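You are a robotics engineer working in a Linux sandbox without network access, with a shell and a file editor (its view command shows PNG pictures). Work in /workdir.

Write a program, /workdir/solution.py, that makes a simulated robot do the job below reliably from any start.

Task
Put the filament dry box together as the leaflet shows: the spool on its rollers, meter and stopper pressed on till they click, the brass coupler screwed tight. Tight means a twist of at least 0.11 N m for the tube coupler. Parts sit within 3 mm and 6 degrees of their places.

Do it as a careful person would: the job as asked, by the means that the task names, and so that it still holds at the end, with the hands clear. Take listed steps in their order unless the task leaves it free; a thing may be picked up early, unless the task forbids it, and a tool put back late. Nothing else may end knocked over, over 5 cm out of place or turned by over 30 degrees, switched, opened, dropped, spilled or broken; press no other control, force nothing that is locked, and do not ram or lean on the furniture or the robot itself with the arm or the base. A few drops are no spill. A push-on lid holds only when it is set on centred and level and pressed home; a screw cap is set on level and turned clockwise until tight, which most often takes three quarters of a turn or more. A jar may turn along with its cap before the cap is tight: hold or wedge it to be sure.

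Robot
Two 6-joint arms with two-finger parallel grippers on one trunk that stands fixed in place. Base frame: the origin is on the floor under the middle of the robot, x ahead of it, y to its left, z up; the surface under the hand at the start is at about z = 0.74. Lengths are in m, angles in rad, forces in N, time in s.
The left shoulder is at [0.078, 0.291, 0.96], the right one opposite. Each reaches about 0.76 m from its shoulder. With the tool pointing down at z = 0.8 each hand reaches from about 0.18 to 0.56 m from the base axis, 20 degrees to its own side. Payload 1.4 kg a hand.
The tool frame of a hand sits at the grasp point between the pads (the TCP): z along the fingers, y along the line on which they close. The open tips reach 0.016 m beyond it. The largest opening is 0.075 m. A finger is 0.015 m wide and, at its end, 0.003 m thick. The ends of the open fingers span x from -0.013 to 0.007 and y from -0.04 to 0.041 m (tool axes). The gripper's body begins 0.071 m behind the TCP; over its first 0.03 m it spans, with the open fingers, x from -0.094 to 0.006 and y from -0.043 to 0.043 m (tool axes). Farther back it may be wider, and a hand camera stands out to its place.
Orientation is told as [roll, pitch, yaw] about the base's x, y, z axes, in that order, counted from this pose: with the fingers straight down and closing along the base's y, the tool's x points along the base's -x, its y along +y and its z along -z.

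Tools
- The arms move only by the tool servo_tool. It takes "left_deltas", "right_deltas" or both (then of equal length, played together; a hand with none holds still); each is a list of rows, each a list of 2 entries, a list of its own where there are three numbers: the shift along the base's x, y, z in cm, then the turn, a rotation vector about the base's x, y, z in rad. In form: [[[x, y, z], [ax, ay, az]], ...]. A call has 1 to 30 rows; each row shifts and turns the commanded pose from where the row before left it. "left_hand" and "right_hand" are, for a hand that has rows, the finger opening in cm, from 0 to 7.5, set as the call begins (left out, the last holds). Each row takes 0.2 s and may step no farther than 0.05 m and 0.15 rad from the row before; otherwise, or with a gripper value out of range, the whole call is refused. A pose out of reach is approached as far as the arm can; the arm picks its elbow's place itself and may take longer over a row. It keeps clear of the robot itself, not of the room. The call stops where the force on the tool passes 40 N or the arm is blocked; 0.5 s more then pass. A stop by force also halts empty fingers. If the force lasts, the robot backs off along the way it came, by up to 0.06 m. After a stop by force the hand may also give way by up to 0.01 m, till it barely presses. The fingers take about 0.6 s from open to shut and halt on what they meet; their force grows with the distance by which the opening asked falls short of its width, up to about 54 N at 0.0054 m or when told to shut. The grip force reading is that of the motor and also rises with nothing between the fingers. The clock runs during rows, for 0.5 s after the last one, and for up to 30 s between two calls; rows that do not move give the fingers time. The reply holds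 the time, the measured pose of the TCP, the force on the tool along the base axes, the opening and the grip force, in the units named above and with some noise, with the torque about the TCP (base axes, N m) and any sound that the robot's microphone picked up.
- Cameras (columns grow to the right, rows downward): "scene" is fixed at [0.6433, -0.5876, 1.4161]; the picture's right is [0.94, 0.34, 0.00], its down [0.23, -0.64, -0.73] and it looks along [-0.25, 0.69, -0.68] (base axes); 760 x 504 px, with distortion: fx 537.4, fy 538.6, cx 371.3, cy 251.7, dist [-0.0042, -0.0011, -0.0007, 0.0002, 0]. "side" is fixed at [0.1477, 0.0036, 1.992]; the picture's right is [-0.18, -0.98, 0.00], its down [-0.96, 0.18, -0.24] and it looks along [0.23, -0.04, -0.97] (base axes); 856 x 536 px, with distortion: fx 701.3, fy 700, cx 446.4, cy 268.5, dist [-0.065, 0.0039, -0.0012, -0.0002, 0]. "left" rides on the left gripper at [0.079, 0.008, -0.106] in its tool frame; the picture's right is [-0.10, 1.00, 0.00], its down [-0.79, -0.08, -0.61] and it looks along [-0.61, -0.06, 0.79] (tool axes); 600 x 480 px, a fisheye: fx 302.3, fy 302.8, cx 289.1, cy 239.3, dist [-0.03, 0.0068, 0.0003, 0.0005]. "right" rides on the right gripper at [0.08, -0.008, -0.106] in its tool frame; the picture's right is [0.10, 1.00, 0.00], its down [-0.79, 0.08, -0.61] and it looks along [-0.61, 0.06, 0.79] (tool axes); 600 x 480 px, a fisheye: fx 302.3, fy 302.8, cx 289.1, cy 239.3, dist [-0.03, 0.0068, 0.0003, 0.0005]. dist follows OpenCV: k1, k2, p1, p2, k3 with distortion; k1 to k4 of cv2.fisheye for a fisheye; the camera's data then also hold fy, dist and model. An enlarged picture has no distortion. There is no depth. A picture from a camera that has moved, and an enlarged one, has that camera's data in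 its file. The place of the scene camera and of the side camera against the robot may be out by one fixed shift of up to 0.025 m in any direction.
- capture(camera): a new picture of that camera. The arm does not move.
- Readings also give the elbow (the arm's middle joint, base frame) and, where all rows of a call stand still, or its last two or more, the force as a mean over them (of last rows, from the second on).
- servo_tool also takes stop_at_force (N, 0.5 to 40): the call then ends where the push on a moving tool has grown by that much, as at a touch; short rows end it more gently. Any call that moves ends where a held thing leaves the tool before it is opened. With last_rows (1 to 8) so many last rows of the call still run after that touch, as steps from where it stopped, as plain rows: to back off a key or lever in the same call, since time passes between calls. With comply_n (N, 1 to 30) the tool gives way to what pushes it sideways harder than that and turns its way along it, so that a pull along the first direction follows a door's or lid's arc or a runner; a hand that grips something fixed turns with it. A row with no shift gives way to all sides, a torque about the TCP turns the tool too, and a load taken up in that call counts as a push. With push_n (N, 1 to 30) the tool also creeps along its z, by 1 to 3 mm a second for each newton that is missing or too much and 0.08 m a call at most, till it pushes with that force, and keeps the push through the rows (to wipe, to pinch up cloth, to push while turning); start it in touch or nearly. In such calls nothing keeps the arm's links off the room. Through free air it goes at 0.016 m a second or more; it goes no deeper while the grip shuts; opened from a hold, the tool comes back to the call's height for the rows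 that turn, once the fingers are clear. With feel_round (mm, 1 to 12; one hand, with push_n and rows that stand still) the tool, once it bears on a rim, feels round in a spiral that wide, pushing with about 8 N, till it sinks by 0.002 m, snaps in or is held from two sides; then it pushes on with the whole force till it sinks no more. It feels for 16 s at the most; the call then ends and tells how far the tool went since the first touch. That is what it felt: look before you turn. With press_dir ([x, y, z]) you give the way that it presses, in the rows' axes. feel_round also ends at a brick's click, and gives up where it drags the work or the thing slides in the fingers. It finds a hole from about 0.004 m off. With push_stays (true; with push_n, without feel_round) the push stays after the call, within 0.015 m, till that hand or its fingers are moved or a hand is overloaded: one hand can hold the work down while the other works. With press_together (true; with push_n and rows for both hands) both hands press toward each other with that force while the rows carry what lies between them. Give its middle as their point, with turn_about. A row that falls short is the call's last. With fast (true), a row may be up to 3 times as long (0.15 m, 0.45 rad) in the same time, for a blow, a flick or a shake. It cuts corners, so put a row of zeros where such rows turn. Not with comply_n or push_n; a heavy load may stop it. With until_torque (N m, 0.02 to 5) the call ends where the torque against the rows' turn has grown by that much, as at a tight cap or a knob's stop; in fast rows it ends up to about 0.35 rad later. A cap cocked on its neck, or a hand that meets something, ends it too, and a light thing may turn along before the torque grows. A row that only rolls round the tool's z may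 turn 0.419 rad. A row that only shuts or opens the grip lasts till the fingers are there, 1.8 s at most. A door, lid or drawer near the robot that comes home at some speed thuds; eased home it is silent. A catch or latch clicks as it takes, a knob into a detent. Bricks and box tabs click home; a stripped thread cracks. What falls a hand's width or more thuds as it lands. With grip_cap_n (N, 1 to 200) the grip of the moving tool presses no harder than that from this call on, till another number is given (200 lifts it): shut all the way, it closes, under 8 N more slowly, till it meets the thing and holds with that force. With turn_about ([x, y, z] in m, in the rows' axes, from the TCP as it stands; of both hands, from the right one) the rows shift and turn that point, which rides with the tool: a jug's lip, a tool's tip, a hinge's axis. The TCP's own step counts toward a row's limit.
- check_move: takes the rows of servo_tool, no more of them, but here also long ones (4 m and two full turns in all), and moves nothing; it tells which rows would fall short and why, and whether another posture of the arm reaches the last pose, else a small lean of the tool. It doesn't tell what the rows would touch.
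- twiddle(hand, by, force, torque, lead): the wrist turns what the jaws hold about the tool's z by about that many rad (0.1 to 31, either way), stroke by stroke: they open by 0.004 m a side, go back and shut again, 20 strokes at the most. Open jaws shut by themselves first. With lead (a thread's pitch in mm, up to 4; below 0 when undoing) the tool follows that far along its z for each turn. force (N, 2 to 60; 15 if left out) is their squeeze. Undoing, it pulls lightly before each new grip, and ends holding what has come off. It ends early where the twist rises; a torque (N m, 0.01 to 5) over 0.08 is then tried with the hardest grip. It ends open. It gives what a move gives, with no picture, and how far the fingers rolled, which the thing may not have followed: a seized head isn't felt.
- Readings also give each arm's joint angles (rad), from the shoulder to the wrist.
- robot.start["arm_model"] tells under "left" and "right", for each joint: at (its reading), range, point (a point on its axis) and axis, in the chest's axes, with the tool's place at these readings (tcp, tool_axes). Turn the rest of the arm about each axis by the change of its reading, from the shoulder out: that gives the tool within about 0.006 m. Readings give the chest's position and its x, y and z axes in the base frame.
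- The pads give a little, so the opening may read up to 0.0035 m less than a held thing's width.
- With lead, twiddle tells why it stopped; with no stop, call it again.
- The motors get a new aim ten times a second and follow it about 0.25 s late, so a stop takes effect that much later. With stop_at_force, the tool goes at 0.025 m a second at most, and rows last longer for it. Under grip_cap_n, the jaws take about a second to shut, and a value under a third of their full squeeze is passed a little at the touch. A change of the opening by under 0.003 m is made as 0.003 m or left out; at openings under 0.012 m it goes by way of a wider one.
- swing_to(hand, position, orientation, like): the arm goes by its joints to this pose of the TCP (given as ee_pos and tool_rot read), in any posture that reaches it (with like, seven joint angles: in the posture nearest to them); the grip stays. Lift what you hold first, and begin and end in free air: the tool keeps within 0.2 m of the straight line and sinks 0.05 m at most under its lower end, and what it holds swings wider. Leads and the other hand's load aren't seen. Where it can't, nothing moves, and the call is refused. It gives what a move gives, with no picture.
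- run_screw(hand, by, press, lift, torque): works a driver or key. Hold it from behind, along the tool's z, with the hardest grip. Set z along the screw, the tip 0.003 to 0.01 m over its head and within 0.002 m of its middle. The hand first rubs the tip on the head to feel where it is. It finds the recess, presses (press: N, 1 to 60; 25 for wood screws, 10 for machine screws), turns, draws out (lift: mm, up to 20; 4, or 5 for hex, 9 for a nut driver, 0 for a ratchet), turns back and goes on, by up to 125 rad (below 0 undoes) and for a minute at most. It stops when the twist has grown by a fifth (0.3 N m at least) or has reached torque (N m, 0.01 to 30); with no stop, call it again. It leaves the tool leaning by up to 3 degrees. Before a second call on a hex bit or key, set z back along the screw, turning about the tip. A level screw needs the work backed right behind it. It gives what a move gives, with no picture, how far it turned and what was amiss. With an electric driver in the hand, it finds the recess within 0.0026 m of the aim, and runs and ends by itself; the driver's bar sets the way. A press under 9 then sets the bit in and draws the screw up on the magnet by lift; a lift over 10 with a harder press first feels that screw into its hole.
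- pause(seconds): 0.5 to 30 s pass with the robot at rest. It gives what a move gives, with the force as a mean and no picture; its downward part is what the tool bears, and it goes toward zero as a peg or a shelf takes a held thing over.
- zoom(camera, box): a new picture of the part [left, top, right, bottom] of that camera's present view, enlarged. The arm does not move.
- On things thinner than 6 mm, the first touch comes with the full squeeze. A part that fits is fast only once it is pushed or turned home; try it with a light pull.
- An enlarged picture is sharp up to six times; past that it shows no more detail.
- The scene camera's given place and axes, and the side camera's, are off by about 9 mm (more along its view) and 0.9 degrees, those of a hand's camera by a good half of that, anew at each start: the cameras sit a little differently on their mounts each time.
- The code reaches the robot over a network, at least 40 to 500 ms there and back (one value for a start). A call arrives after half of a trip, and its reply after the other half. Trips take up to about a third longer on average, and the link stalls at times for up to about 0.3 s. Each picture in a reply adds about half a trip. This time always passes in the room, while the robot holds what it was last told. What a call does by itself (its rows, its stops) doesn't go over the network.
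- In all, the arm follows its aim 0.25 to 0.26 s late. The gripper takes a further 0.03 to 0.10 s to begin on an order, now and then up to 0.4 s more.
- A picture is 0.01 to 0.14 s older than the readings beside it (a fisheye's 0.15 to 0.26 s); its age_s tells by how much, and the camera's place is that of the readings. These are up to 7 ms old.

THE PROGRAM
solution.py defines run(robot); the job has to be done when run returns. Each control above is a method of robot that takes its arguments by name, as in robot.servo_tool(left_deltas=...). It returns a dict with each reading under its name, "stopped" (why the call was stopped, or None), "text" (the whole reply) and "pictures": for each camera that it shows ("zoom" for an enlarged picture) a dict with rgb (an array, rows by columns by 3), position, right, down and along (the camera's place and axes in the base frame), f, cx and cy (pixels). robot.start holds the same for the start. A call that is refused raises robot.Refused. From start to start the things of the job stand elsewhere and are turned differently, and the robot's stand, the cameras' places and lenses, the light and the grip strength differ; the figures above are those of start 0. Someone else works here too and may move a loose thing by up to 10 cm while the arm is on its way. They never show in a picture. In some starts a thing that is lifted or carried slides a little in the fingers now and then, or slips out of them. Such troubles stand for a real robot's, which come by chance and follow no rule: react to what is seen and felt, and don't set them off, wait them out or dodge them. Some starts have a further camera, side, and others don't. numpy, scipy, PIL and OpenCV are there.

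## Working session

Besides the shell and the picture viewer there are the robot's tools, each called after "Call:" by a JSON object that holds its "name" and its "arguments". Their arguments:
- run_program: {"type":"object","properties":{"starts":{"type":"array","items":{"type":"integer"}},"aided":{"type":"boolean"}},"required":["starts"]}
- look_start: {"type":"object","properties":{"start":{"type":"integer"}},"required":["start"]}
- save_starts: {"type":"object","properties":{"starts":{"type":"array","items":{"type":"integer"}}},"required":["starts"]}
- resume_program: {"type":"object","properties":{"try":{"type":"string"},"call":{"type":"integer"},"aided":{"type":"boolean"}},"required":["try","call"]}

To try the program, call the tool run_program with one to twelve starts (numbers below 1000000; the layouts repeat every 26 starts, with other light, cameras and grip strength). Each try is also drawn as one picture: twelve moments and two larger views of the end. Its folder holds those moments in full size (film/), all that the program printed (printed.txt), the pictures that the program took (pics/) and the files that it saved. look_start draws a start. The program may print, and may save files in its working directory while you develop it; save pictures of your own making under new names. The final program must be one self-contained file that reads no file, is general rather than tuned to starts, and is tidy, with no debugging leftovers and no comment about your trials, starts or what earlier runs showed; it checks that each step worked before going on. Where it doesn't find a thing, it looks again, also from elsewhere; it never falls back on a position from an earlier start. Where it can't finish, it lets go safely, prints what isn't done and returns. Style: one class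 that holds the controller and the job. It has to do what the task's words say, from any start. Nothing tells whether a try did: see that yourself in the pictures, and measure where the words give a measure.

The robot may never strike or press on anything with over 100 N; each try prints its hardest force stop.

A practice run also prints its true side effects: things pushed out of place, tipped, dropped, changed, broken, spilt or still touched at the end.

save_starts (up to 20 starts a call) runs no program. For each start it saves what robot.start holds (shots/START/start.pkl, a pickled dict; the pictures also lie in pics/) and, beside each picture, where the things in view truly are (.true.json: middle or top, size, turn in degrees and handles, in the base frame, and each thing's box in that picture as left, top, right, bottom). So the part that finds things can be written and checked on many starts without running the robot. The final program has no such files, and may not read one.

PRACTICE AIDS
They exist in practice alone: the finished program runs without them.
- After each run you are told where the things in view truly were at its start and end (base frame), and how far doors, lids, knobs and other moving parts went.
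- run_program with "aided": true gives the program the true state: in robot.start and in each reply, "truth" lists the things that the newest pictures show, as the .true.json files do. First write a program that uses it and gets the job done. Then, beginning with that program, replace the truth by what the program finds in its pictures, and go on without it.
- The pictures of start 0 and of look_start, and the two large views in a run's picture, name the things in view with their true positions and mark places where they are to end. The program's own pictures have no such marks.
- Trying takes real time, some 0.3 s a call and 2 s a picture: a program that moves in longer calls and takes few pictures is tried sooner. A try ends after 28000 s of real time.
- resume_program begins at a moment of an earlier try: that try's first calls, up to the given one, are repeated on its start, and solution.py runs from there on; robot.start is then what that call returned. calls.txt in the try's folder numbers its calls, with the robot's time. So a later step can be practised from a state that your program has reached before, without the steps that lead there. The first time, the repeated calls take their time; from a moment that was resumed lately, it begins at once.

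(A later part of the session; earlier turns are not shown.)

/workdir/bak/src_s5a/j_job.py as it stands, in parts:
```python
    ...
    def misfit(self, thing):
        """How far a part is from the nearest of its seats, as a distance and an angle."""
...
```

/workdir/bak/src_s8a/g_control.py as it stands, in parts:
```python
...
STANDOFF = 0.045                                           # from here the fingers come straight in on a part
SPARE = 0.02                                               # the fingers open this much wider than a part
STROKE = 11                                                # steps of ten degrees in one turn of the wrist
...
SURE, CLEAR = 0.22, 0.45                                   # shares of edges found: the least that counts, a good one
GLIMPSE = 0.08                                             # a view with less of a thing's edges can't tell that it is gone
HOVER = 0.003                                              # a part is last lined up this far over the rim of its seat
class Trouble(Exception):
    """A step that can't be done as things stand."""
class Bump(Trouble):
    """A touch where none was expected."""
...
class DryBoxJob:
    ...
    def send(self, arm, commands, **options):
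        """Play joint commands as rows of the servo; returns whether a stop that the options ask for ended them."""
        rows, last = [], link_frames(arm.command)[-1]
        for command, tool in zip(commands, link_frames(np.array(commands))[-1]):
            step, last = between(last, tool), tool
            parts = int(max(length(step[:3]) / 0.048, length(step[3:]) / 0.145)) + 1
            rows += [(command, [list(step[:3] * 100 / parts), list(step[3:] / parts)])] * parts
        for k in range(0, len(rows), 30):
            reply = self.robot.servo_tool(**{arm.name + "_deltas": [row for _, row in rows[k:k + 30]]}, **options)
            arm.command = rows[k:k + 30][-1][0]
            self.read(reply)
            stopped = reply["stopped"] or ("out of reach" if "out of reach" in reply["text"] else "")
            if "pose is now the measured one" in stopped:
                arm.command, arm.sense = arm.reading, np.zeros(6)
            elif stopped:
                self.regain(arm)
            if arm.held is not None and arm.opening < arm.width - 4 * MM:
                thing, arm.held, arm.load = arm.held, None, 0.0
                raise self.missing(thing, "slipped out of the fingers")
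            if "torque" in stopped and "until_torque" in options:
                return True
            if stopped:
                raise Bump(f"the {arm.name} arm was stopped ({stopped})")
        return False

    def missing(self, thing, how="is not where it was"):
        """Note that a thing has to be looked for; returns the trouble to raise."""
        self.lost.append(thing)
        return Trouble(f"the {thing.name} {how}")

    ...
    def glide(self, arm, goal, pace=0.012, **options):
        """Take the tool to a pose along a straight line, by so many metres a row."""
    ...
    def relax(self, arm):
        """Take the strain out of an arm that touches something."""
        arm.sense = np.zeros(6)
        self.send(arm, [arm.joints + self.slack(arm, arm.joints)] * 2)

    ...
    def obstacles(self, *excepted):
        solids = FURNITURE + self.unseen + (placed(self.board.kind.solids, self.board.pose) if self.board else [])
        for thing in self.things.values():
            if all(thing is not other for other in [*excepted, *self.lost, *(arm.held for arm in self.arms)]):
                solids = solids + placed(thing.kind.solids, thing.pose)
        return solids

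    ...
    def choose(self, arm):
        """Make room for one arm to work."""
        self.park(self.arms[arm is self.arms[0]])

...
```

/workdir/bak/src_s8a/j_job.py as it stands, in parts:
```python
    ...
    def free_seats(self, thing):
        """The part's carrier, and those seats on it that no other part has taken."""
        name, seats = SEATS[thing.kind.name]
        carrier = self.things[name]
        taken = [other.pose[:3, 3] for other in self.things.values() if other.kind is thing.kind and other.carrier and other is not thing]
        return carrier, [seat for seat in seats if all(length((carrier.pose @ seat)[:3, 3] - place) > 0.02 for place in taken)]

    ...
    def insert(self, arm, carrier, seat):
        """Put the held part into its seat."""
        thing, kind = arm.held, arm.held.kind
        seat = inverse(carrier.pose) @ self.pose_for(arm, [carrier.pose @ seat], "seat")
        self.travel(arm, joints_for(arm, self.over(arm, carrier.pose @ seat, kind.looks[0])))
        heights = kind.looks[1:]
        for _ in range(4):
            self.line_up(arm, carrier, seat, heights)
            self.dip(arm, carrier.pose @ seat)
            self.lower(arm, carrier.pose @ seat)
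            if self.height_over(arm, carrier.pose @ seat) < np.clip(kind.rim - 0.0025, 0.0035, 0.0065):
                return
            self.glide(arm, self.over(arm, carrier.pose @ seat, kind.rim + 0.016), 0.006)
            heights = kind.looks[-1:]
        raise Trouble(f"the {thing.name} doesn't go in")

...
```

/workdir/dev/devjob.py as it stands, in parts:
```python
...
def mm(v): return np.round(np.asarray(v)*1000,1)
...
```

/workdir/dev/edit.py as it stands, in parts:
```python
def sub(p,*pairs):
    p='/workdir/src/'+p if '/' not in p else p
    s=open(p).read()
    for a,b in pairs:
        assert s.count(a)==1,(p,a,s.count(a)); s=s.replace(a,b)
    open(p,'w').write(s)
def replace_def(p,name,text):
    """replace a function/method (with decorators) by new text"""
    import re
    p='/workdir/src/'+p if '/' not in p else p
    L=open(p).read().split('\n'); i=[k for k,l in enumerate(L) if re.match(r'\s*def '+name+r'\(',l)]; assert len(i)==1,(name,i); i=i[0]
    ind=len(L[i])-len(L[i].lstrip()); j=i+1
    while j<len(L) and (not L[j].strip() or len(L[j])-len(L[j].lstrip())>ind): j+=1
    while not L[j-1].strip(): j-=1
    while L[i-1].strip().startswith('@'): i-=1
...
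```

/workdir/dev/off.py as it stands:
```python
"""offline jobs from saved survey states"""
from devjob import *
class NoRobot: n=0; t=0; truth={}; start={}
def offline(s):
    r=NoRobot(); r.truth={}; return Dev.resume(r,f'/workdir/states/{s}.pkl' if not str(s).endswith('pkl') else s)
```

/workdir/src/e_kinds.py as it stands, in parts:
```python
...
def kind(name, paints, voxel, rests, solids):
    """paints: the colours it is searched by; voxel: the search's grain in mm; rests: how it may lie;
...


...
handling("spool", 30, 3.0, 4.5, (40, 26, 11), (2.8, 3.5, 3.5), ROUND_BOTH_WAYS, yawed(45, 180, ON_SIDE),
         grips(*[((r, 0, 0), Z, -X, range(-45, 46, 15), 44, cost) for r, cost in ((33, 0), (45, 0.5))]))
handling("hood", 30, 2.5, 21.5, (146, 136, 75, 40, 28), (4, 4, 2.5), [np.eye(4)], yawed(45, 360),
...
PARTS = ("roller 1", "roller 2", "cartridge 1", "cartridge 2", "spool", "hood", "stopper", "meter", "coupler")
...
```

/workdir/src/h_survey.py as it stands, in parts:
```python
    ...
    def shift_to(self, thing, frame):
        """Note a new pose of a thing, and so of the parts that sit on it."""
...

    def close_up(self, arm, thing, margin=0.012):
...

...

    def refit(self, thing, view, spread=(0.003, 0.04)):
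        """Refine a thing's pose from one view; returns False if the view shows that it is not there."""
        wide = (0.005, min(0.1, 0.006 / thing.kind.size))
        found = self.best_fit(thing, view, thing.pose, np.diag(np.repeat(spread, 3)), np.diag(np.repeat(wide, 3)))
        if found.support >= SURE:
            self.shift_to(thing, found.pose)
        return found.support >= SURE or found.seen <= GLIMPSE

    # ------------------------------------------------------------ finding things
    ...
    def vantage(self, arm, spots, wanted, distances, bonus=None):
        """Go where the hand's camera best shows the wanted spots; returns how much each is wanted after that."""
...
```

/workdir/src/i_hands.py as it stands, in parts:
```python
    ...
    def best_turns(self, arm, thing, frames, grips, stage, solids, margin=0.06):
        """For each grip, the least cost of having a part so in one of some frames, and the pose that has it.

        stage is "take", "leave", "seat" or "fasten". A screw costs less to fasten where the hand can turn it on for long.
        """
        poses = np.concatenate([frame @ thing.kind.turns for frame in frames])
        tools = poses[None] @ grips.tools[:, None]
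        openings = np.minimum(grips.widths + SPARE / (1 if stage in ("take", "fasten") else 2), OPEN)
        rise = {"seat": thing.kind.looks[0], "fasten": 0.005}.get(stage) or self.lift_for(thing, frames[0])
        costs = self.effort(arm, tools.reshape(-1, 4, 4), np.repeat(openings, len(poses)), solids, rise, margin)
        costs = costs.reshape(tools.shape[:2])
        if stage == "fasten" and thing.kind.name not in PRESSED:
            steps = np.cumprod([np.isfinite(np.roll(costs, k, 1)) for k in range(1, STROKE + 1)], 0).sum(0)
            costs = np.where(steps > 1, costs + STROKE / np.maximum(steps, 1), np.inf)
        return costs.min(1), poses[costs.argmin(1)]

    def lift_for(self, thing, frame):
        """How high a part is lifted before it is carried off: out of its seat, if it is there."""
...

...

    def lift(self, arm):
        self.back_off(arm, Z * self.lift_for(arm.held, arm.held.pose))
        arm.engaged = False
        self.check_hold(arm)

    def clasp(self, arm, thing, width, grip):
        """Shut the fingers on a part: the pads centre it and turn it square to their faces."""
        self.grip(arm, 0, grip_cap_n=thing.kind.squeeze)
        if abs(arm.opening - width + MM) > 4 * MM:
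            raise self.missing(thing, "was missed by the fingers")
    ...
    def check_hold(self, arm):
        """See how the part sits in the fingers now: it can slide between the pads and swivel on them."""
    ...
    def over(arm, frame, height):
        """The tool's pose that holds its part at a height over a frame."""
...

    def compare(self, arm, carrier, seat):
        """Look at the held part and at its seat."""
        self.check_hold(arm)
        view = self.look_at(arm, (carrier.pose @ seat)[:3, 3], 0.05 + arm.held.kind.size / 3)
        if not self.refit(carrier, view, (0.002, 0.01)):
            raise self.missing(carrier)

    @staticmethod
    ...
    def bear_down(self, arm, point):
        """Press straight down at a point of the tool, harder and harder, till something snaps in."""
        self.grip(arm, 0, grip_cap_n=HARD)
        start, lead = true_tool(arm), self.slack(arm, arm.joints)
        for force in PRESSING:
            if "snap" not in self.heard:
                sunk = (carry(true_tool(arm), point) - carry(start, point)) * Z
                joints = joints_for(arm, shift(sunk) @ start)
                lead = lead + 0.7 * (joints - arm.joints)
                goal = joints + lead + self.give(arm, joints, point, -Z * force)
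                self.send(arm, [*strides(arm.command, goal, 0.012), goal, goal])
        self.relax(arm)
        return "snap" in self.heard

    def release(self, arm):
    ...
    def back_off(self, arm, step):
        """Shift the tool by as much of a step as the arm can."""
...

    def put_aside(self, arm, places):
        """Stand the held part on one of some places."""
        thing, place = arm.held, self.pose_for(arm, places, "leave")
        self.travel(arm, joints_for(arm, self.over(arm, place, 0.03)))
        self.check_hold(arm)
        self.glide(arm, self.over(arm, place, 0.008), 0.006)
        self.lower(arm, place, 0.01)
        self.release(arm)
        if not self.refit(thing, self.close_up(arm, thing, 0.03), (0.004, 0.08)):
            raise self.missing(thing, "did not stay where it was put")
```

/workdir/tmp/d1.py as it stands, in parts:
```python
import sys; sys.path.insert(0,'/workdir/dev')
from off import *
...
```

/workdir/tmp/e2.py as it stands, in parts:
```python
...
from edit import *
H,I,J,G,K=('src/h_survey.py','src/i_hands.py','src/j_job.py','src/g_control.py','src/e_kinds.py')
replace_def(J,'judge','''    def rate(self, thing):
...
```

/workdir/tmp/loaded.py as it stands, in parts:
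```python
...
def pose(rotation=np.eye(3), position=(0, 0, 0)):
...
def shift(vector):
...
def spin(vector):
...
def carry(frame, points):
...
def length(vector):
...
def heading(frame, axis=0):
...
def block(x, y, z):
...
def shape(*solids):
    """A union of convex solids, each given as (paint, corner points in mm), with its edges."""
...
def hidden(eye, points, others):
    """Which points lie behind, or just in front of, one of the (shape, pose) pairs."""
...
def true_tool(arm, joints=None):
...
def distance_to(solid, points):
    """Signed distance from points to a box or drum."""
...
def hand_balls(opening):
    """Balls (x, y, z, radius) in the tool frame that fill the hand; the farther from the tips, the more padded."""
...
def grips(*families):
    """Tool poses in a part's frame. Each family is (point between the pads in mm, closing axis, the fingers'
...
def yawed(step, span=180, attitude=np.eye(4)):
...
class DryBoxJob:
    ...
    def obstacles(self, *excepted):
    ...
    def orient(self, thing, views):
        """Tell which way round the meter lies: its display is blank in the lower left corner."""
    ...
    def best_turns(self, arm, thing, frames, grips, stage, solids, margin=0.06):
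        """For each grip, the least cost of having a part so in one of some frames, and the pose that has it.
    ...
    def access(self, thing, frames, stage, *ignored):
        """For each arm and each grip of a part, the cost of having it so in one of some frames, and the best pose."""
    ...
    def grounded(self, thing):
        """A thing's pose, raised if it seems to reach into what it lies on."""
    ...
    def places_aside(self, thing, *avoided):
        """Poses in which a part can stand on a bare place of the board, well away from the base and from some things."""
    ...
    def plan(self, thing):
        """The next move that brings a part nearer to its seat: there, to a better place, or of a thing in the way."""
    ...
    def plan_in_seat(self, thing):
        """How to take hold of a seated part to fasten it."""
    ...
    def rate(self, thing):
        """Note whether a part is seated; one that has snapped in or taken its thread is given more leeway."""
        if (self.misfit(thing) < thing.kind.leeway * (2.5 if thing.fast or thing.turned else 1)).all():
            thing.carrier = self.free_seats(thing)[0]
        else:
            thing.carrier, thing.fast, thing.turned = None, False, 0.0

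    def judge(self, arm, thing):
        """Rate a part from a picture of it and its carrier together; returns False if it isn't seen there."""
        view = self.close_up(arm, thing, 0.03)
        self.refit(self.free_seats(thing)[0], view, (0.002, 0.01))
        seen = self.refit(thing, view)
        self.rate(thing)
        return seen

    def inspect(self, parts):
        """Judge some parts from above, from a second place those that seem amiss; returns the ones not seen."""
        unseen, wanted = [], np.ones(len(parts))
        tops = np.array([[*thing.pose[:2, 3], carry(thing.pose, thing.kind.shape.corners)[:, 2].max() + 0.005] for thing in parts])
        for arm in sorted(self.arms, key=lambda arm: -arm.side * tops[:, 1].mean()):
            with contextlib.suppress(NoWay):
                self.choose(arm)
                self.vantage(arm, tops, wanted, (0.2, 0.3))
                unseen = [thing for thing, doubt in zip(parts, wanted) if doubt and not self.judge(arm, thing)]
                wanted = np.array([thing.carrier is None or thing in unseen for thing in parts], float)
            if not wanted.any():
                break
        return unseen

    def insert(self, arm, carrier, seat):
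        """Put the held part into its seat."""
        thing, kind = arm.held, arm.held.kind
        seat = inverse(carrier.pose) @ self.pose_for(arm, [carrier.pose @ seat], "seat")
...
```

```bash
cd /workdir; sed -n '/TAKE roller 2/,/PLACED roller 2/p;/TAKE cartridge 2/,/PLACED cartridge 2/p' runs/025_start5/log.txt | grep -v "refit base\|hold open" | cut -c1-170;  grep -c . runs/025_start5/log.txt; grep "entered\|PLACED" runs/025_start12/log.txt | cut -c1-150
```

```text
[91 183s] TAKE roller 2 right cost 0.73 width 16 tilt 17 to base
[93 190s]   refit roller 2 sup 0.51 seen 0.61 moved [  1.8   1.6  -2.5   4.6 -43.2  53.5]
[94 192s]   settle [ 1.4 -0.5 -0.1] -> [ 1.4 -0.5 -0.1 -2.9 -4.   5.4] 0 steps
[96 194s]   refit roller 2 sup 0.59 seen 0.58 moved [ 0.8 -0.1  0.1  3.3 -1.7 -0.6]
[96 194s]   settle [ 0.3 -0.6  0.1] -> [ 0.3 -0.6  0.1 -1.2 -2.2 -0.2] 0 steps
[109 214s]   settle [ 1.1  1.  -6.1] -> [ -0.9   1.1   5.1  10.    2.8 -10.3] 3 steps
[114 219s]   settle [-1.5  0.9  6.7] -> [-0.   0.6 -0.9  0.2  8.7 -7.7] 3 steps
[119 223s]   settle [-1.1  0.3 -0.3] -> [ 0.   0.1 -1.7 -2.2 14.4 -5.3] 3 steps
[123 226s]   settle [-1.5 -0.3 -1.5] -> [-0.   0.3 -2.1 -1.4 13.   8.4] 2 steps
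[128 231s]   settle [-1.3  0.  -1.8] -> [ 0.3  1.5  1.9  6.6 15.8 -1.4] 3 steps
[133 235s]   settle [-0.9  1.1  2.6] -> [ -0.   -1.4  -3.4 -13.2  21.8   0.9] 3 steps
[134 237s]   dip: off [ 1.2  2.7 18.4] rim 17.5
[137 243s]   lower: off [ 0.1  2.2 14.1] F [-2.7 -1.4  6.7] 3 steps
[139 243s]   entered False [ 3.6 16.4] 1.1deg [([-35.7, 0.4, 22.5], -180.0, 51), ([38.3, 2.1, 38.5], -1.0, 8)]
[145 250s]   settle [-0.6  3.3 -1.2] -> [-1.1 -0.8 -1.  -3.3 -1.7  1.6] 3 steps
[150 254s]   settle [-2.5 -0.7 -2.1] -> [ -0.1  -0.1  -1.3   1.2  -1.2 -17.3] 3 steps
[153 256s]   settle [-1.2 -0.5 -1.2] -> [ 0.2  0.7 -0.3  3.9 -4.5 -0.7] 1 steps
[155 256s]   settle [-0.8  0.3 -0. ] -> [-0.8  0.3 -0.   6.3 -5.6 -0. ] 0 steps
[156 258s]   dip: off [-1.4 -0.8 14.9] rim 17.5
[159 262s]   lower: off [0.5 1.  4.7] F [-0.1  0.   4.4] 3 steps
[161 262s]   entered True [1.2 5.1] 1.3deg [([-35.7, 0.4, 22.5], -180.0, 52), ([37.1, 1.3, 27.5], -1.0, 7)]
[165 268s]   refit roller 2 sup 0.65 seen 0.45 moved [ -0.5  -1.5  -4.2 -30.2  -7.9   5.6]
[165 268s]   rate roller 2 [0.6 0.7] 0.5deg True False 0.00
[165 268s] PLACED roller 2 [([-34.7, 0.2, 22.5], -180.0, 52), ([35.9, 0.5, 22.5], -1.0, 11)]
[222 351s] TAKE cartridge 2 left cost 1.69 width 50 tilt 39 to base
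[224 354s]   refit cartridge 2 sup 0.37 seen 0.69 moved [ -4.5  -0.6  -0.8 -36.7   4.1  -2.6]
[225 357s]   settle [-1.5 -0.7 -1.3] -> [-1.5 -0.7 -1.3  1.1  2.6 -4.3] 0 steps
[227 359s]   refit cartridge 2 sup 0.36 seen 0.64 moved [-0.6 -0.9  0.2  0.1  4.  -5.8]
[230 364s]   settle [-2.8 -0.6 -0.2] -> [ 0.3 -1.4 -0.  -3.6 -3.7 -4.9] 3 steps
[240 382s]   settle [-3.2  0.2  3.1] -> [  0.   -0.1  -0.5  -8.2  86.4 -10.3] 1 steps
[245 387s]   settle [-0.2  0.8  0.7] -> [ 1.4 -0.5  1.  16.7 57.5  9.9] 3 steps
[250 392s]   settle [ 1.4 -0.1 -0.4] -> [ 0.5  0.1  0.7  3.5 42.6 19.6] 3 steps
[255 397s]   settle [0.6 0.5 1.4] -> [ 0.7 -0.3  0.4  5.3 13.3 23.8] 3 steps
[258 400s]   settle [ 0.4 -0.1  1.2] -> [ -0.4  -0.   -1.2  15.  -15.   24.7] 1 steps
[263 405s]   settle [-0.6  0.5 -0.1] -> [ -0.    0.3   0.7  -5.9 -28.   -1.7] 3 steps
[264 407s]   dip: off [ 1.5 -1.2 18.5] rim 16.5
[266 410s]   lower: off [ 4.  -1.2 16.5] F [-0.2 -1.6  6.2] 2 steps
[268 410s]   entered False [ 4.3 15.9] 1.9deg [([-77.5, 1.1, 37.5], -180.0, 0), ([81.4, -2.0, 52.5], -180.0, 5)]
[274 418s]   settle [ 3.9  1.4 -0.3] -> [ -0.3   0.2   0.    4.6  -6.  -12.4] 3 steps
[277 420s]   settle [-1.3 -0.1 -1.3] -> [ -0.1  -0.6  -1.4  -1.9 -11.7   1.4] 1 steps
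[279 420s]   settle [-0.6 -0.4 -0.2] -> [ -0.6  -0.4  -0.2  -2.7 -13.1   1.8] 0 steps
[280 423s]   dip: off [-0.2  0.7 15. ] rim 16.5
[284 429s]   lower: off [ 2.6 -0.8  1.4] F [-5.4  3.1  3.3] 4 steps
[286 429s]   entered True [2.8 0.2] 2.7deg [([-77.5, 1.1, 37.5], -180.0, 0), ([78.4, -1.3, 37.5], -180.0, 1)]
[290 435s]   refit cartridge 2 sup 0.27 seen 0.43 moved [-0.7  0.4  0.4 -3.2 22.4 12.8]
[290 435s]   rate cartridge 2 [0.9 0.6] 1.6deg True False 0.00
[290 435s] PLACED cartridge 2 [([-77.5, 1.1, 37.5], -180.0, 0), ([78.4, -1.3, 37.5], -180.0, 0)]
277
[74 193s]   entered True [0.7 0.2] 0.3deg [([112.7, -118.0, 13.5], -28.0, 4), ([36.2, 0.6, 22.5], 181.0, 166)]
[78 200s] PLACED roller 1 [([112.7, -118.0, 13.5], -28.0, 4), ([36.2, 0.6, 22.5], 181.0, 169)]
[103 237s]   entered True [1.3 0.2] 0.3deg [([-35.8, -1.3, 22.5], 0.0, 4), ([36.2, -0.0, 22.5], 180.0, 169)]
[107 244s] PLACED roller 2 [([-35.4, -0.5, 22.5], -1.0, 11), ([36.2, -0.0, 22.5], 180.0, 169)]
[132 288s]   entered True [0.5 1.7] 0.7deg [([20.5, 177.1, 29.5], 207.0, 0), ([79.2, -0.2, 37.5], -1.0, 0)]
[136 296s] PLACED cartridge 1 [([20.5, 177.1, 29.5], 207.0, 0), ([79.2, -0.2, 37.5], -1.0, 0)]
[164 342s]   entered True [0.5 1.5] 0.5deg [([-77.4, 0.1, 38.5], 180.0, 1), ([78.3, 1.6, 37.5], 0.0, 0)]
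[168 350s] PLACED cartridge 2 [([-77.4, 0.1, 37.5], 180.0, 0), ([78.3, 1.6, 37.5], 0.0, 0)]
[211 424s]   entered True [0.6 0.6] 0.2deg [([0.0, 0.0, 79.5], 181.0, 8)]
[215 432s] PLACED spool [([0.5, 0.9, 79.5], 181.0, 7)]
[270 518s]   entered True [0.4 0.7] 0.7deg [([-1.8, 0.9, 93.5], 0.0, 1)]
[274 526s] PLACED hood [([-0.4, 1.3, 91.5], 0.0, 0)]
[302 575s]   entered True [0.5 2.6] 0.4deg [([44.6, -20.5, 160.5], 14.0, 1)]
[313 594s] PLACED stopper [([45.5, -20.9, 159.5], 14.0, 0)]
[355 660s]   entered True [0.7 2.5] 7.5deg [([-62.6, 0.5, 161.5], 1.0, 6)]
[364 678s] PLACED meter [([-62.2, 1.4, 159.5], 2.0, 0)]
[392 724s]   entered True [0.5 4. ] 0.5deg [([76.2, 17.3, 163.5], 180.0, 0)]
[503 1056s] PLACED coupler [([77.0, 14.6, 160.5], 183.0, 0)]
```

```bash
cd /workdir; cat > tmp/e3.py <<'E'
import sys; sys.path.insert(0,'/workdir/dev')
from edit import *
H,I,J,G,K=('src/h_survey.py','src/i_hands.py','src/j_job.py','src/g_control.py','src/e_kinds.py')
replace_def(I,'lift_for','''    def depth_in_seat(self, thing, frame):
        """How far a part in some pose has to go up to be clear of its seat."""
        offsets = [(frame - seat)[:3, 3] for seat in self.free_seats(thing)[1]]
        return max([0] + [thing.kind.looks[0] - offset[2] for offset in offsets if length(offset[:2]) < 0.04 and offset[2] > -0.03])
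''')
replace_def(I,'lift','''    def lift(self, arm):
        depth = self.depth_in_seat(arm.held, arm.held.pose)
        if depth > 0.005:
            self.glide(arm, shift(Z * depth) @ true_tool(arm), 0.006)
        else:
            self.back_off(arm, Z * LIFT)
        arm.engaged = False
        self.check_hold(arm)
''')
sub(I,('.get(stage) or self.lift_for(thing, frames[0])','.get(stage, max(LIFT, self.depth_in_seat(thing, frames[0])))'),
 ('''        if not self.refit(carrier, view, (0.002, 0.01)):
            raise self.missing(carrier)
''','''        if not self.track(carrier, view) and not arm.engaged:
            raise self.missing(carrier)
'''),
 ('self.over(arm, place, 0.03)))','self.over(arm, place, LIFT)))'))
sub(H,('''    def refit(self, thing, view, spread=(0.003, 0.04)):''','''    def refit(self, thing, view, spread=(0.003, 0.04), least=SURE):'''),
 ('''        if found.support >= SURE:
            self.shift_to(thing, found.pose)
        return found.support >= SURE or found.seen <= GLIMPSE
''','''        if found.support >= least:
            self.shift_to(thing, found.pose)
        return found.support >= least or found.seen <= GLIMPSE

    def track(self, carrier, view):
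        """Refit a thing that should have stayed in its place and may be largely hidden."""
        return self.refit(carrier, view, (0.002, 0.01), 0.7 * SURE)
'''))
sub(G,('GLIMPSE = 0.08  ','GLIMPSE = 0.1   '),
 ('SPARE = 0.02  ','LIFT = 0.03                                                # a part is raised this far before it is carried off\nSPARE = 0.02  '),
 ('''            if stopped:
                raise Bump(''','''            if stopped:
                arm.engaged = True
                raise Bump('''),
 ('''            self.relax(arm)
            raise Bump(''','''            self.relax(arm)
            arm.engaged = True
            raise Bump('''),
 ('''        for thing in self.things.values():
            if all(thing is not other for other in [*excepted, *self.lost, *(arm.held for arm in self.arms)]):
''','''        sought = self.lost[:1] if self.unseen else []
        for thing in self.things.values():
            if all(thing is not other for other in [*excepted, *sought, *(arm.held for arm in self.arms)]):
'''))
sub(J,('''one that has snapped in or taken its thread is given more leeway."""
        if (self.misfit(thing) < thing.kind.leeway * (2.5 if thing.fast or thing.turned else 1)).all():''','''one that was so before is given more leeway."""
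        if (self.misfit(thing) < thing.kind.leeway * (2 if thing.carrier or thing.fast or thing.turned else 1)).all():'''),
 ('self.refit(self.free_seats(thing)[0], view, (0.002, 0.01))','self.track(self.free_seats(thing)[0], view)'),
 ('''raise Trouble(f"the {thing.name} doesn't go in")''','''raise self.missing(carrier, f"doesn't take the {thing.name}")'''))
replace_def(J,'inspect','''    def inspect(self, parts):
        """Judge some parts from above, from a second place those that seem amiss; returns the ones not seen."""
        carrier, unseen = self.free_seats(parts[-1])[0], []
        model = carrier.kind.shape
        outline = carry(carrier.pose, block(*np.c_[model.low, model.high][:2], (model.high[2],)))
        for arm in sorted(self.arms, key=lambda arm: -arm.side * carrier.pose[1, 3]):
            tops = [[*thing.pose[:2, 3], carry(thing.pose, thing.kind.shape.corners)[:, 2].max() + 0.005] for thing in parts]
            with contextlib.suppress(NoWay):
                self.choose(arm)
                self.vantage(arm, np.r_[tops, outline], np.ones(len(parts) + len(outline)), (0.2, 0.33))
                self.track(carrier, self.close_up(arm, carrier))
                unseen = [thing for thing in parts if not self.judge(arm, thing)]
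                parts = [thing for thing in parts if thing.carrier is None or thing in unseen]
            if not parts:
                break
        return unseen
''')
E
python3 tmp/e3.py; cat tmp/d1.py; sed -n '/^SHAPES/,/^}/p' src/c_models.py; sed -n '/^def fingers_shape/,$p' src/c_models.py; sed -n '/^def basket_shape/,/^$/p' src/c_models.py
```

```text
import sys; sys.path.insert(0,'/workdir/dev')
from off import *
ims=[];names=[]
for a in sys.argv[1:]:
    s,n=a.split(':'); n=n.replace('_',' '); job=offline(s); th=job.things[n]
    vs=best_views(job.views,carry(th.pose,th.kind.core),job.others(th),1)
    v=vs[0]; im=overlay(v,[(th.kind.shape,th.pose)],3); c=(project(v.lens,carry(inverse(v.pose),centre_of(th)))+.5)*3
    h=int(3*302*(.075+th.kind.size/2)/length(centre_of(th)-v.pose[:3,3]))
    ims.append(cv2.getRectSubPix(im,(2*h,2*h),(float(c[0]),float(c[1])))); names.append(a)
    print(a,mm(th.pose[:3,3]).round(),'z',th.pose[:3,2].round(2).tolist(),'near:',end=' ')
    b=np.c_[carry(th.pose,th.kind.balls[:,:3])]
    for o in [*job.things.values(),job.board]:
        if o is not th:
            d=min((distance_to(s,b)-th.kind.balls[:,3]).min() for s in placed(o.kind.solids[o is job.board:],o.pose))
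            if d<.06: print(o.name,round(d*1000),end='; ')
    g=th.kind.grips; T=((job.grounded(th)@th.kind.turns)[None]@g.tools[:,None]).reshape(-1,4,4); op=np.repeat(np.minimum(g.widths+SPARE,OPEN),len(th.kind.turns))
    print('| reach',[int(np.isfinite(job.effort(a_,T,op,[],.03)).sum()) for a_ in job.arms],'floor',[int(np.isfinite(job.effort(a_,T,op,job.obstacles(*job.things.values()),.03)).sum()) for a_ in job.arms],'all',[int(np.isfinite(job.effort(a_,T,op,job.obstacles(th),.03)).sum()) for a_ in job.arms])
mont(ims,4,375,'/workdir/tmp/m.png',names)
SHAPES = {
    "leaflet": shape(("paper", carry(spin(Y * LEAFLET_SLANT), block((0, 3), (-210, 210), (1, 297))))),
    "basket": basket_shape(),
    "board": shape(("pale", slab(285, 150, 8, (0, 6))), ("grey", block((147, 243), (-110, -42), (5, 8.5))),
                   *[("grey", np.r_[block((156, 244), (50, 110), (5, 9)), block(end, (50, 110), (21,))])
                     for end in ((156, 159), (241, 244))]),
    "base": base_shape(),
    "hood": hood_shape(),
    "roller": shape(("white", lathe([(8, -25), (8, 25)], sides=24)),
                    *both_ends(("white", lathe([(8, 24), (10.5, 26.5), (10.5, 29.6)], sides=24)),
                               ("any", lathe([(2.3, 27), (2.3, 36.5)], sides=16)))),
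    "spool": shape(("purple", lathe([(53.7, -19.5), (53.7, 19.5)], sides=48)),
                   *both_ends(("card", lathe([(60, 19.5), (60, 22)], sides=48)),
                              ("black", lathe([(16, 0), (16, 22.05)], sides=24)))),
    "cartridge": shape(("grey", np.r_[slab(11, 25, 2, (-27.8, 27.8)), slab(9.8, 23.8, 1, (-29, 29))]),
                       ("granule", block((-11.05, 11.05), (-22.5, 22.5), (-23.5, 23.5))),
                       ("granule", block((-8.3, 8.3), (-25.05, 25.05), (-23.5, 23.5)))),
    "meter": shape(("black", lathe([(20.5, -8), (20.5, 7), (19.5, 8)])),
                   ("display", block((-15, 15), (-8.6, 8.6), (0, 8.05)))),
    "stopper": shape(("red", lathe([(8.5, -7.7), (8.5, 6.2), (7, 7.7)])),
                     ("black", lathe([(5, -7.75), (5, 0)], sides=24))),
    "coupler": shape(("brass", lathe([(10.7, -9), (10.7, 3)])), ("blue", lathe([(6, 3), (6, 7.5)])),
                     ("blue", lathe([(7, 7), (7, 9)])), ("any", lathe([(2, 8), (2, 9.02)], sides=24))),
}
def fingers_shape(opening):
    half = opening / 2 / MM
    solids = []
    for s in (-1, 1):
        cuts = [block((back, front), (s * (half + inner), s * (half + outer)), (z,))
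                for z, back, front, inner, outer in FINGER_SECTIONS]
        solids += [("finger", np.concatenate(cuts[:3])), ("finger", np.concatenate(cuts[2:]))]
    return shape(*solids)

def basket_shape():
    rim = [slab(145 - inset, 115 - inset, 20 - inset, (0,)) for inset in (0, 4.5)]
    order = np.argsort(np.arctan2(rim[0][:, 1], rim[0][:, 0]))
    outer, inner = rim[0][order], rim[1][order]
    walls = [np.array([outer[k - 1], outer[k], inner[k - 1], inner[k]]) for k in range(len(order))]
    return shape(*[("paper", np.r_[wall, wall + Z * 60]) for wall in walls])
```

```bash
cd /workdir; grep -n -A3 "^FINGER_SECTIONS" src/c_models.py; cat > tmp/h1.py <<'E'
import sys; sys.path.insert(0,'/workdir/dev')
from off import *
def sd(p):
    r=length(p[...,:2]); b=np.stack([np.abs(r-.038)-.022,np.abs(p[...,2])-.022],-1); return length(np.maximum(b,0))+np.minimum(b.max(-1),0)
B=hand_balls(.067)
for pitch in range(-40,51,10):
    row=[]
    for z in (20,18,16,14,12):
        best=max((float((sd(carry(grips(((36.5,t,z),X,-Z,[pitch],47,0)).tools[0],B[:,:3]))-B[:,3]).min()),t) for t in range(-14,15))
        T=grips(((36.5,best[1],z),X,-Z,[pitch],47,0)).tools[0]
        tip=carry(T,np.array([[-.0055,0,.016],[.0065,0,.016]]))[:,2]
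        row.append(f'z{z}: t{best[1]:3d} gap {best[0]*1000:4.1f} depth {22-tip[0]*1000:2.0f},{22-tip[1]*1000:2.0f}')
    print(pitch,' | '.join(row))
E
python3 tmp/h1.py
```

```text
68:FINGER_SECTIONS = ((16, -4.1, 5.3, -0.3, 2), (14.5, -5.5, 6.5, -0.35, 2.5), (-13, -30, 6.8, 0.66, 7.5),
69-                   (-53.7, -66.1, 6.6, 3.25, 24.8))      # z, back x, front x, inner y, outer y
70-PALM = shape(("finger", block((-96, 9), (-70, 70), (-85, -50))), ("finger", lathe([(30, -200), (30, -80)], (-44, 0), 12)))
71-
-40 z20: t -1 gap  6.7 depth  2,10 | z18: t -2 gap  5.6 depth  4,12 | z16: t -3 gap  4.9 depth  6,14 | z14: t -4 gap  4.0 depth  8,16 | z12: t -4 gap  4.0 depth 10,18
-30 z20: t  0 gap  7.4 depth  4,10 | z18: t  0 gap  6.8 depth  6,12 | z16: t -1 gap  5.9 depth  8,14 | z14: t -1 gap  5.0 depth 10,16 | z12: t -2 gap  4.5 depth 12,18
-20 z20: t  1 gap  7.3 depth  5, 9 | z18: t  1 gap  7.0 depth  7,11 | z16: t  1 gap  6.5 depth  9,13 | z14: t  2 gap  5.6 depth 11,15 | z12: t  2 gap  4.3 depth 13,17
-10 z20: t  2 gap  7.4 depth  6, 8 | z18: t  3 gap  6.3 depth  8,10 | z16: t  4 gap  5.3 depth 10,12 | z14: t  4 gap  4.4 depth 12,14 | z12: t  5 gap  4.1 depth 14,16
0 z20: t  4 gap  5.4 depth  8, 8 | z18: t  5 gap  4.6 depth  9, 9 | z16: t  6 gap  4.4 depth 11,11 | z14: t  6 gap  4.0 depth 14,14 | z12: t  7 gap  2.9 depth 16,16
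10 z20: t  6 gap  3.8 depth  9, 6 | z18: t  6 gap  3.0 depth 11, 8 | z16: t  7 gap  2.7 depth 13,10 | z14: t  9 gap  0.8 depth 15,12 | z12: t 10 gap -0.6 depth 17,14
20 z20: t  7 gap  2.3 depth  9, 5 | z18: t  8 gap  0.4 depth 11, 7 | z16: t 10 gap -1.6 depth 13, 9 | z14: t 11 gap -2.6 depth 15,11 | z12: t 11 gap -2.7 depth 17,13
30 z20: t 11 gap -2.3 depth 10, 4 | z18: t 12 gap -3.0 depth 12, 6 | z16: t 13 gap -4.8 depth 14, 8 | z14: t 14 gap -6.8 depth 16,10 | z12: t 14 gap -8.8 depth 18,12
40 z20: t -2 gap -7.0 depth 10, 3 | z18: t  0 gap -9.0 depth 12, 5 | z16: t  2 gap -11.0 depth 14, 7 | z14: t  4 gap -12.8 depth 16, 9 | z12: t  6 gap -14.8 depth 18,11
50 z20: t-14 gap -12.2 depth 11, 1 | z18: t-13 gap -13.7 depth 13, 3 | z16: t-11 gap -15.7 depth 15, 5 | z14: t -9 gap -17.7 depth 17, 7 | z12: t 10 gap -19.5 depth 19, 9
```

```bash
cd /workdir; cat > tmp/e4.py <<'E'
import sys; sys.path.insert(0,'/workdir/dev')
from edit import *
K='src/e_kinds.py'
sub(K,('''for r, cost in ((33, 0), (45, 0.5))]))''','''for r, cost in ((33, 0), (45, 0.5))],
               *[((36.5, side * aside, 14), side * X, -Z, [pitch], 47.5, 2)      # by the hub's hole and the rim
                 for side in (-1, 1) for pitch, aside in ((-40, -4), (-30, -1), (-20, 2), (-10, 4), (0, 6))]))'''))
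E
python3 tmp/e4.py; cat > tmp/p2.py <<'E'
import sys; sys.path.insert(0,'/workdir/dev')
from off import *
for s in sys.argv[1:]:
    job=offline(s); line=f'{s:>2} '; t0=time.process_time(); job.orient(job.things['meter'],job.views)
    for n in PARTS:
        th=job.things[n]; line+='| '+n[:3]+' '
        for k in range(6):
            try:
                p=job.next_move(th) if hasattr(job,'next_move') else job.plan(th)
            except Trouble:
                job.lost=[]; c,ss=job.free_seats(th); line+=f'NONE({np.isfinite(job.access(th,[job.grounded(th)],"take").costs).sum()},{np.isfinite(job.access(th,ss,"seat").costs).sum()}) '; th.pose=ss[0]; th.carrier=c; break
            a=p.thing.pose@p.grip; b=p.carrier.pose@p.seat@p.grip; line+=('' if p.thing is th else p.thing.name[:3]+':')+f'{p.arm.name[0]}{p.cost:.1f}/{np.arccos(-a[2,2])/DEG:.0f}'+(f'H>{np.arccos(-b[2,2])/DEG:.0f}' if abs(p.width-.0475)<1e-4 else '')+' '
            p.thing.pose=p.carrier.pose@p.seat
            if p.carrier is not job.board: th.carrier=p.carrier; break
    try: line+=f'| turn {job.plan_in_seat(th).cost:.1f}'
    except Trouble: line+='| turn NONE'
    print(line,round(time.process_time()-t0),flush=True)
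E
python3 tmp/p2.py 3 6 7 9 16
```

```text
 3 | rol r0.6/24 | rol spo:r4.8/7H>90 r1.3/31 | car l0.2/1 | car l2.1/31 | spo l0.1/5 | hoo l1.0/40 | sto l0.9/29 | met r3.0/29 l0.3/10 | cou l1.5/17 | turn 6.5 9
 6 | rol r0.0/2 | rol r0.7/10 | car r0.0/1 | car r0.6/21 | spo hoo:l5.2/15 hoo:l5.1/15 hoo:l5.1/15 hoo:l5.1/15 hoo:l5.1/15 hoo:l5.1/15 | hoo l3.0/25 r0.4/25 | sto r0.5/12 | met NONE(0,103) | cou r0.3/1 | turn 3.6 30
 7 | rol r1.0/23 | rol l0.6/15 | car r0.3/19 | car l0.5/20 | spo r5.0/3H>103 l0.2/nan | hoo l2.5/49 | sto r2.6/50 | met l0.8/27 | cou NONE(0,17) | turn 3.6 3
 9 | rol r1.5/20 | rol r2.2/32 | car r0.8/30 | car hoo:l4.1/15 r4.8/50 l1.1/20 | spo r6.1/9H>96 r1.2/5 | hoo l1.5/50 | sto l1.1/39 | met r1.4/41 | cou l0.7/27 | turn 5.3 10
16 | rol r0.1/1 | rol r0.1/15 | car r0.0/2 | car r0.6/30 | spo r5.1/20H>103 r0.0/5 | hoo r1.3/40 | sto NONE(0,16) | met NONE(0,86) | cou r0.2/1 | turn 3.5 4/workdir/tmp/p2.py:12: RuntimeWarning: invalid value encountered in arccos
  a=p.thing.pose@p.grip; b=p.carrier.pose@p.seat@p.grip; line+=('' if p.thing is th else p.thing.name[:3]+':')+f'{p.arm.name[0]}{p.cost:.1f}/{np.arccos(-a[2,2])/DEG:.0f}'+(f'H>{np.arccos(-b[2,2])/DEG:.0f}' if abs(p.width-.0475)<1e-4 else '')+' '
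```

```bash
cd /workdir; cat dev/plot.py | head -30; cat > tmp/h2.py <<'E'
import sys; sys.path.insert(0,'/workdir/dev')
from off import *
for s in sys.argv[1:]:
    job=offline(s); th=job.things['spool']
    for n in PARTS[:4]:
        t=job.things[n]; c,ss=job.free_seats(t); t.pose=ss[0]; t.carrier=c
    print(s,{k:mm(t.pose[:2,3]).round().tolist() for k,t in job.things.items() if k in('base','hood','spool','meter','stopper','coupler','basket')},'board',mm(job.board.pose[:2,3]).round(),round(heading(job.board.pose)/DEG))
    tk=job.access(th,[job.grounded(th)],'take'); print(' take',tk.costs[:,-10:].round(1).tolist())
    print(' seat',job.access(th,job.free_seats(th)[1],'seat').costs[:,-10:].round(1).tolist())
    cr=job.board.pose@shift(np.array([200,80,69])*MM)@spin(X*np.pi/2)
    sol=[o for o in job.obstacles(th)]
    print(' cradle',mm(cr[:3,3]),job.access(th,[cr],'leave').costs[:,-10:].round(1).tolist())
    g=Record(tools=th.kind.grips.tools[-10:],widths=th.kind.grips.widths[-10:]); arm=job.arms[1]; ok=np.isfinite(tk.costs[1,-10:])
    solids=job.obstacles(th)[len(FURNITURE)+1:]
    for by in np.arange(-.12,.121,.04):
        line=''
        for bx in np.arange(-.24,.241,.04):
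            best=np.inf; n=0; us=0
            for rest in yawed(30,180,ON_SIDE):
                P=shift(carry(job.board.pose,np.array([bx,by,.066])))@rest
                out=carry(P,th.kind.balls[:,:3]); 
                if min((distance_to(o,out)-th.kind.balls[:,3]).min() for o in solids)<.012: continue
                us+=1; c=job.best_turns(arm,th,[P],g,'leave',sol)[0][ok].min(); best=min(best,c); n+=np.isfinite(c)
            line+=f'{best:4.1f}/{n} ' if n else '   -   ' if us else '   #   '
        print(mm(carry(job.board.pose,np.array([0,by,0]))[0]).round(),line)
E
python3 tmp/h2.py 6 7 3
```

```text
import cv2,numpy as np
class Plot:
    def __init__(s,title,xl,yl,gx,gy,w=250,h=250):
        s.im=np.full((h,w,3),255,np.uint8); s.xl,s.yl,s.w,s.h=xl,yl,w,h
        for x in np.arange(np.ceil(xl[0]/gx)*gx,xl[1],gx): cv2.line(s.im,s.p(x,yl[0]),s.p(x,yl[1]),(150,)*3 if abs(x)<1e-9 else (225,)*3)
        for y in np.arange(np.ceil(yl[0]/gy)*gy,yl[1],gy): cv2.line(s.im,s.p(xl[0],y),s.p(xl[1],y),(150,)*3 if abs(y)<1e-9 else (225,)*3)
        cv2.rectangle(s.im,(0,0),(w-1,h-1),(0,0,0)); cv2.putText(s.im,f'{title} g{gx}/{gy}',(3,12),0,.4,(0,0,0),1,cv2.LINE_AA)
    def p(s,x,y): return int((x-s.xl[0])/(s.xl[1]-s.xl[0])*s.w),int(s.h-(y-s.yl[0])/(s.yl[1]-s.yl[0])*s.h)
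    def dot(s,x,y,c='k',r=2): cv2.circle(s.im,s.p(x,y),r,dict(r=(0,0,220),g=(0,160,0),b=(220,0,0),k=(0,0,0),m=(200,0,200),c=(180,180,0))[c],-1)
def save(rows,f='/workdir/tmp/m.png'): cv2.imwrite(f,np.vstack([np.hstack([p.im for p in r]) for r in rows]))
6 {'base': [460.0, -154.0], 'hood': [426.0, 68.0], 'spool': [404.0, -478.0], 'basket': [435.0, -645.0], 'meter': [544.0, -90.0], 'stopper': [294.0, 91.0], 'coupler': [282.0, 22.0]} board [ 430. -154.] -90
 take [[inf, inf, inf, inf, inf, inf, inf, inf, inf, inf], [1.1, 1.0, 1.1, 1.2, 1.4, 1.1, 1.1, 1.1, 1.2, 1.4]]
 seat [[inf, inf, inf, inf, inf, 4.1, 4.4, inf, inf, inf], [inf, inf, inf, inf, inf, inf, inf, inf, inf, inf]]
 cradle [ 509.9 -353.9  809.2] [[inf, inf, inf, inf, inf, inf, inf, inf, inf, inf], [inf, inf, inf, inf, inf, inf, inf, inf, inf, inf]]
310.0    #      #      #    0.8/2  0.8/2  0.8/2  0.8/3  0.8/3  0.8/3    #      #      #      #   
350.0    #      #      -    1.4/3  0.9/3  0.8/3  0.8/4  0.8/4  0.8/4    #      #      #      #   
390.0    #      #      #      #      #      #      #      #      #      #      #      #      #   
430.0    #      #      #      #      #      #      #      #      #      #      -      -      -   
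470.0    #      #      #      #      #      #      #      #      #      #      #      #      #   
510.0    #      #      #      #      #      #      #      #      #      #      #      #      #   
550.0    -      #      #      #      #      #      #      -      -      #      #      #      #   
7 {'base': [492.0, 52.0], 'hood': [503.0, 236.0], 'spool': [554.0, -282.0], 'basket': [491.0, -442.0], 'meter': [356.0, 251.0], 'stopper': [572.0, -65.0], 'coupler': [580.0, 98.0]} board [462.  50.] -87
 take [[inf, inf, inf, inf, inf, inf, inf, inf, inf, inf], [1.3, 1.5, 2.0, 2.4, inf, 1.0, 1.0, 1.2, 1.4, 1.8]]
 seat [[inf, inf, inf, inf, inf, 4.6, 4.8, 5.3, inf, inf], [4.4, 4.6, 4.8, 5.2, 4.6, inf, inf, 5.4, 5.6, 4.7]]
 cradle [ 551.3 -146.4  808.1] [[inf, inf, inf, 5.3, 5.0, 4.2, 4.6, 4.9, 5.4, 5.1], [inf, inf, inf, inf, inf, inf, 5.6, inf, inf, inf]]
342.0    #      #      #    1.0/3  0.8/4  0.8/2  0.8/3  0.8/3  0.8/3    #      #      #      #   
382.0    #      #      #    3.8/2  1.8/5  1.3/3  0.9/4  0.8/4  0.8/3    #      #      #      #   
422.0    #      #      #      #      #      #      #      #      #      #      #      #      #   
462.0    #      #      #      #      #      #      #      #      #      #      -      -    2.3/1 
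502.0    #      #      #      #      #      #      #      #      #      #      #      #      #   
542.0    #      #      #      #      #      #      #      #      #      #      #      #      #   
582.0    #      #      #      #      #      #      #      -      #      #      #      #      #   
3 {'base': [496.0, 76.0], 'hood': [460.0, 215.0], 'spool': [441.0, -316.0], 'basket': [486.0, -486.0], 'meter': [544.0, -42.0], 'stopper': [299.0, 51.0], 'coupler': [380.0, 305.0]} board [437.  10.] -89
 take [[3.0, 2.8, inf, inf, inf, 2.9, 3.6, inf, inf, inf], [1.0, 1.0, 1.1, 1.2, 1.3, 1.0, 1.0, 1.1, 1.2, 1.3]]
 seat [[inf, inf, inf, inf, inf, inf, inf, inf, inf, inf], [inf, inf, inf, 5.6, 4.6, 4.0, 4.3, 4.8, 5.2, 4.7]]
 cradle [ 520.7 -188.3  807.9] [[inf, inf, inf, 5.6, 5.0, 3.8, 4.4, 5.0, 5.6, 5.4], [inf, inf, inf, inf, inf, inf, inf, inf, inf, inf]]
317.0    -      -      -    3.8/1    #      #    0.8/2  0.8/3  0.8/3    #      #      #      #   
357.0    #      #      #      #      -      -      -    0.8/3  0.8/3    #      #      #      #   
397.0    #      #      #      #      #      #      #    0.8/4  0.8/3    #      #      #      #   
437.0    #      #      #      #      #      #      #    0.8/4  0.8/3    -      -      -    2.5/1 
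477.0    #      #      #      #      #      #      #    0.9/2  3.6/2  0.8/2    #      #      #   
517.0    #      #      #      #      #      #      #      #      #    1.2/1    #      #      #   
557.0    #      #      #      #      #      #      #      #      #    0.9/1    #      #      #   
```

```bash
cd /workdir; cat > tmp/h3.py <<'E'
import sys; sys.path.insert(0,'/workdir/dev')
from off import *
job=offline(6); th=job.things['spool']
for n in PARTS[:4]:
    t=job.things[n]; c,ss=job.free_seats(t); t.pose=ss[0]; t.carrier=c
for p in job.places_aside(th):
    a=job.access(th,[p],'take'); print(mm(p[:3,3]).round(),round(heading(p,2)/DEG),a.costs[1,-10:].round(1).tolist(),a.costs[:,:-10].min(1))
print(job.access(th,job.free_seats(th)[1],'seat').costs[:,:-10].min(1))
E
python3 tmp/h3.py
```

```text
[ 310. -138.  806.] 0 [inf, inf, inf, inf, inf, inf, inf, inf, inf, inf] [0.1 0. ]
[ 340. -153.  806.] 45 [inf, inf, inf, inf, inf, inf, inf, inf, inf, inf] [0.2 0. ]
[341. -48. 806.] 45 [inf, inf, inf, inf, inf, inf, inf, inf, inf, inf] [0. 0.]
[341. -48. 806.] 135 [inf, inf, inf, inf, inf, inf, inf, inf, inf, inf] [0. 0.]
[inf  0.]
```

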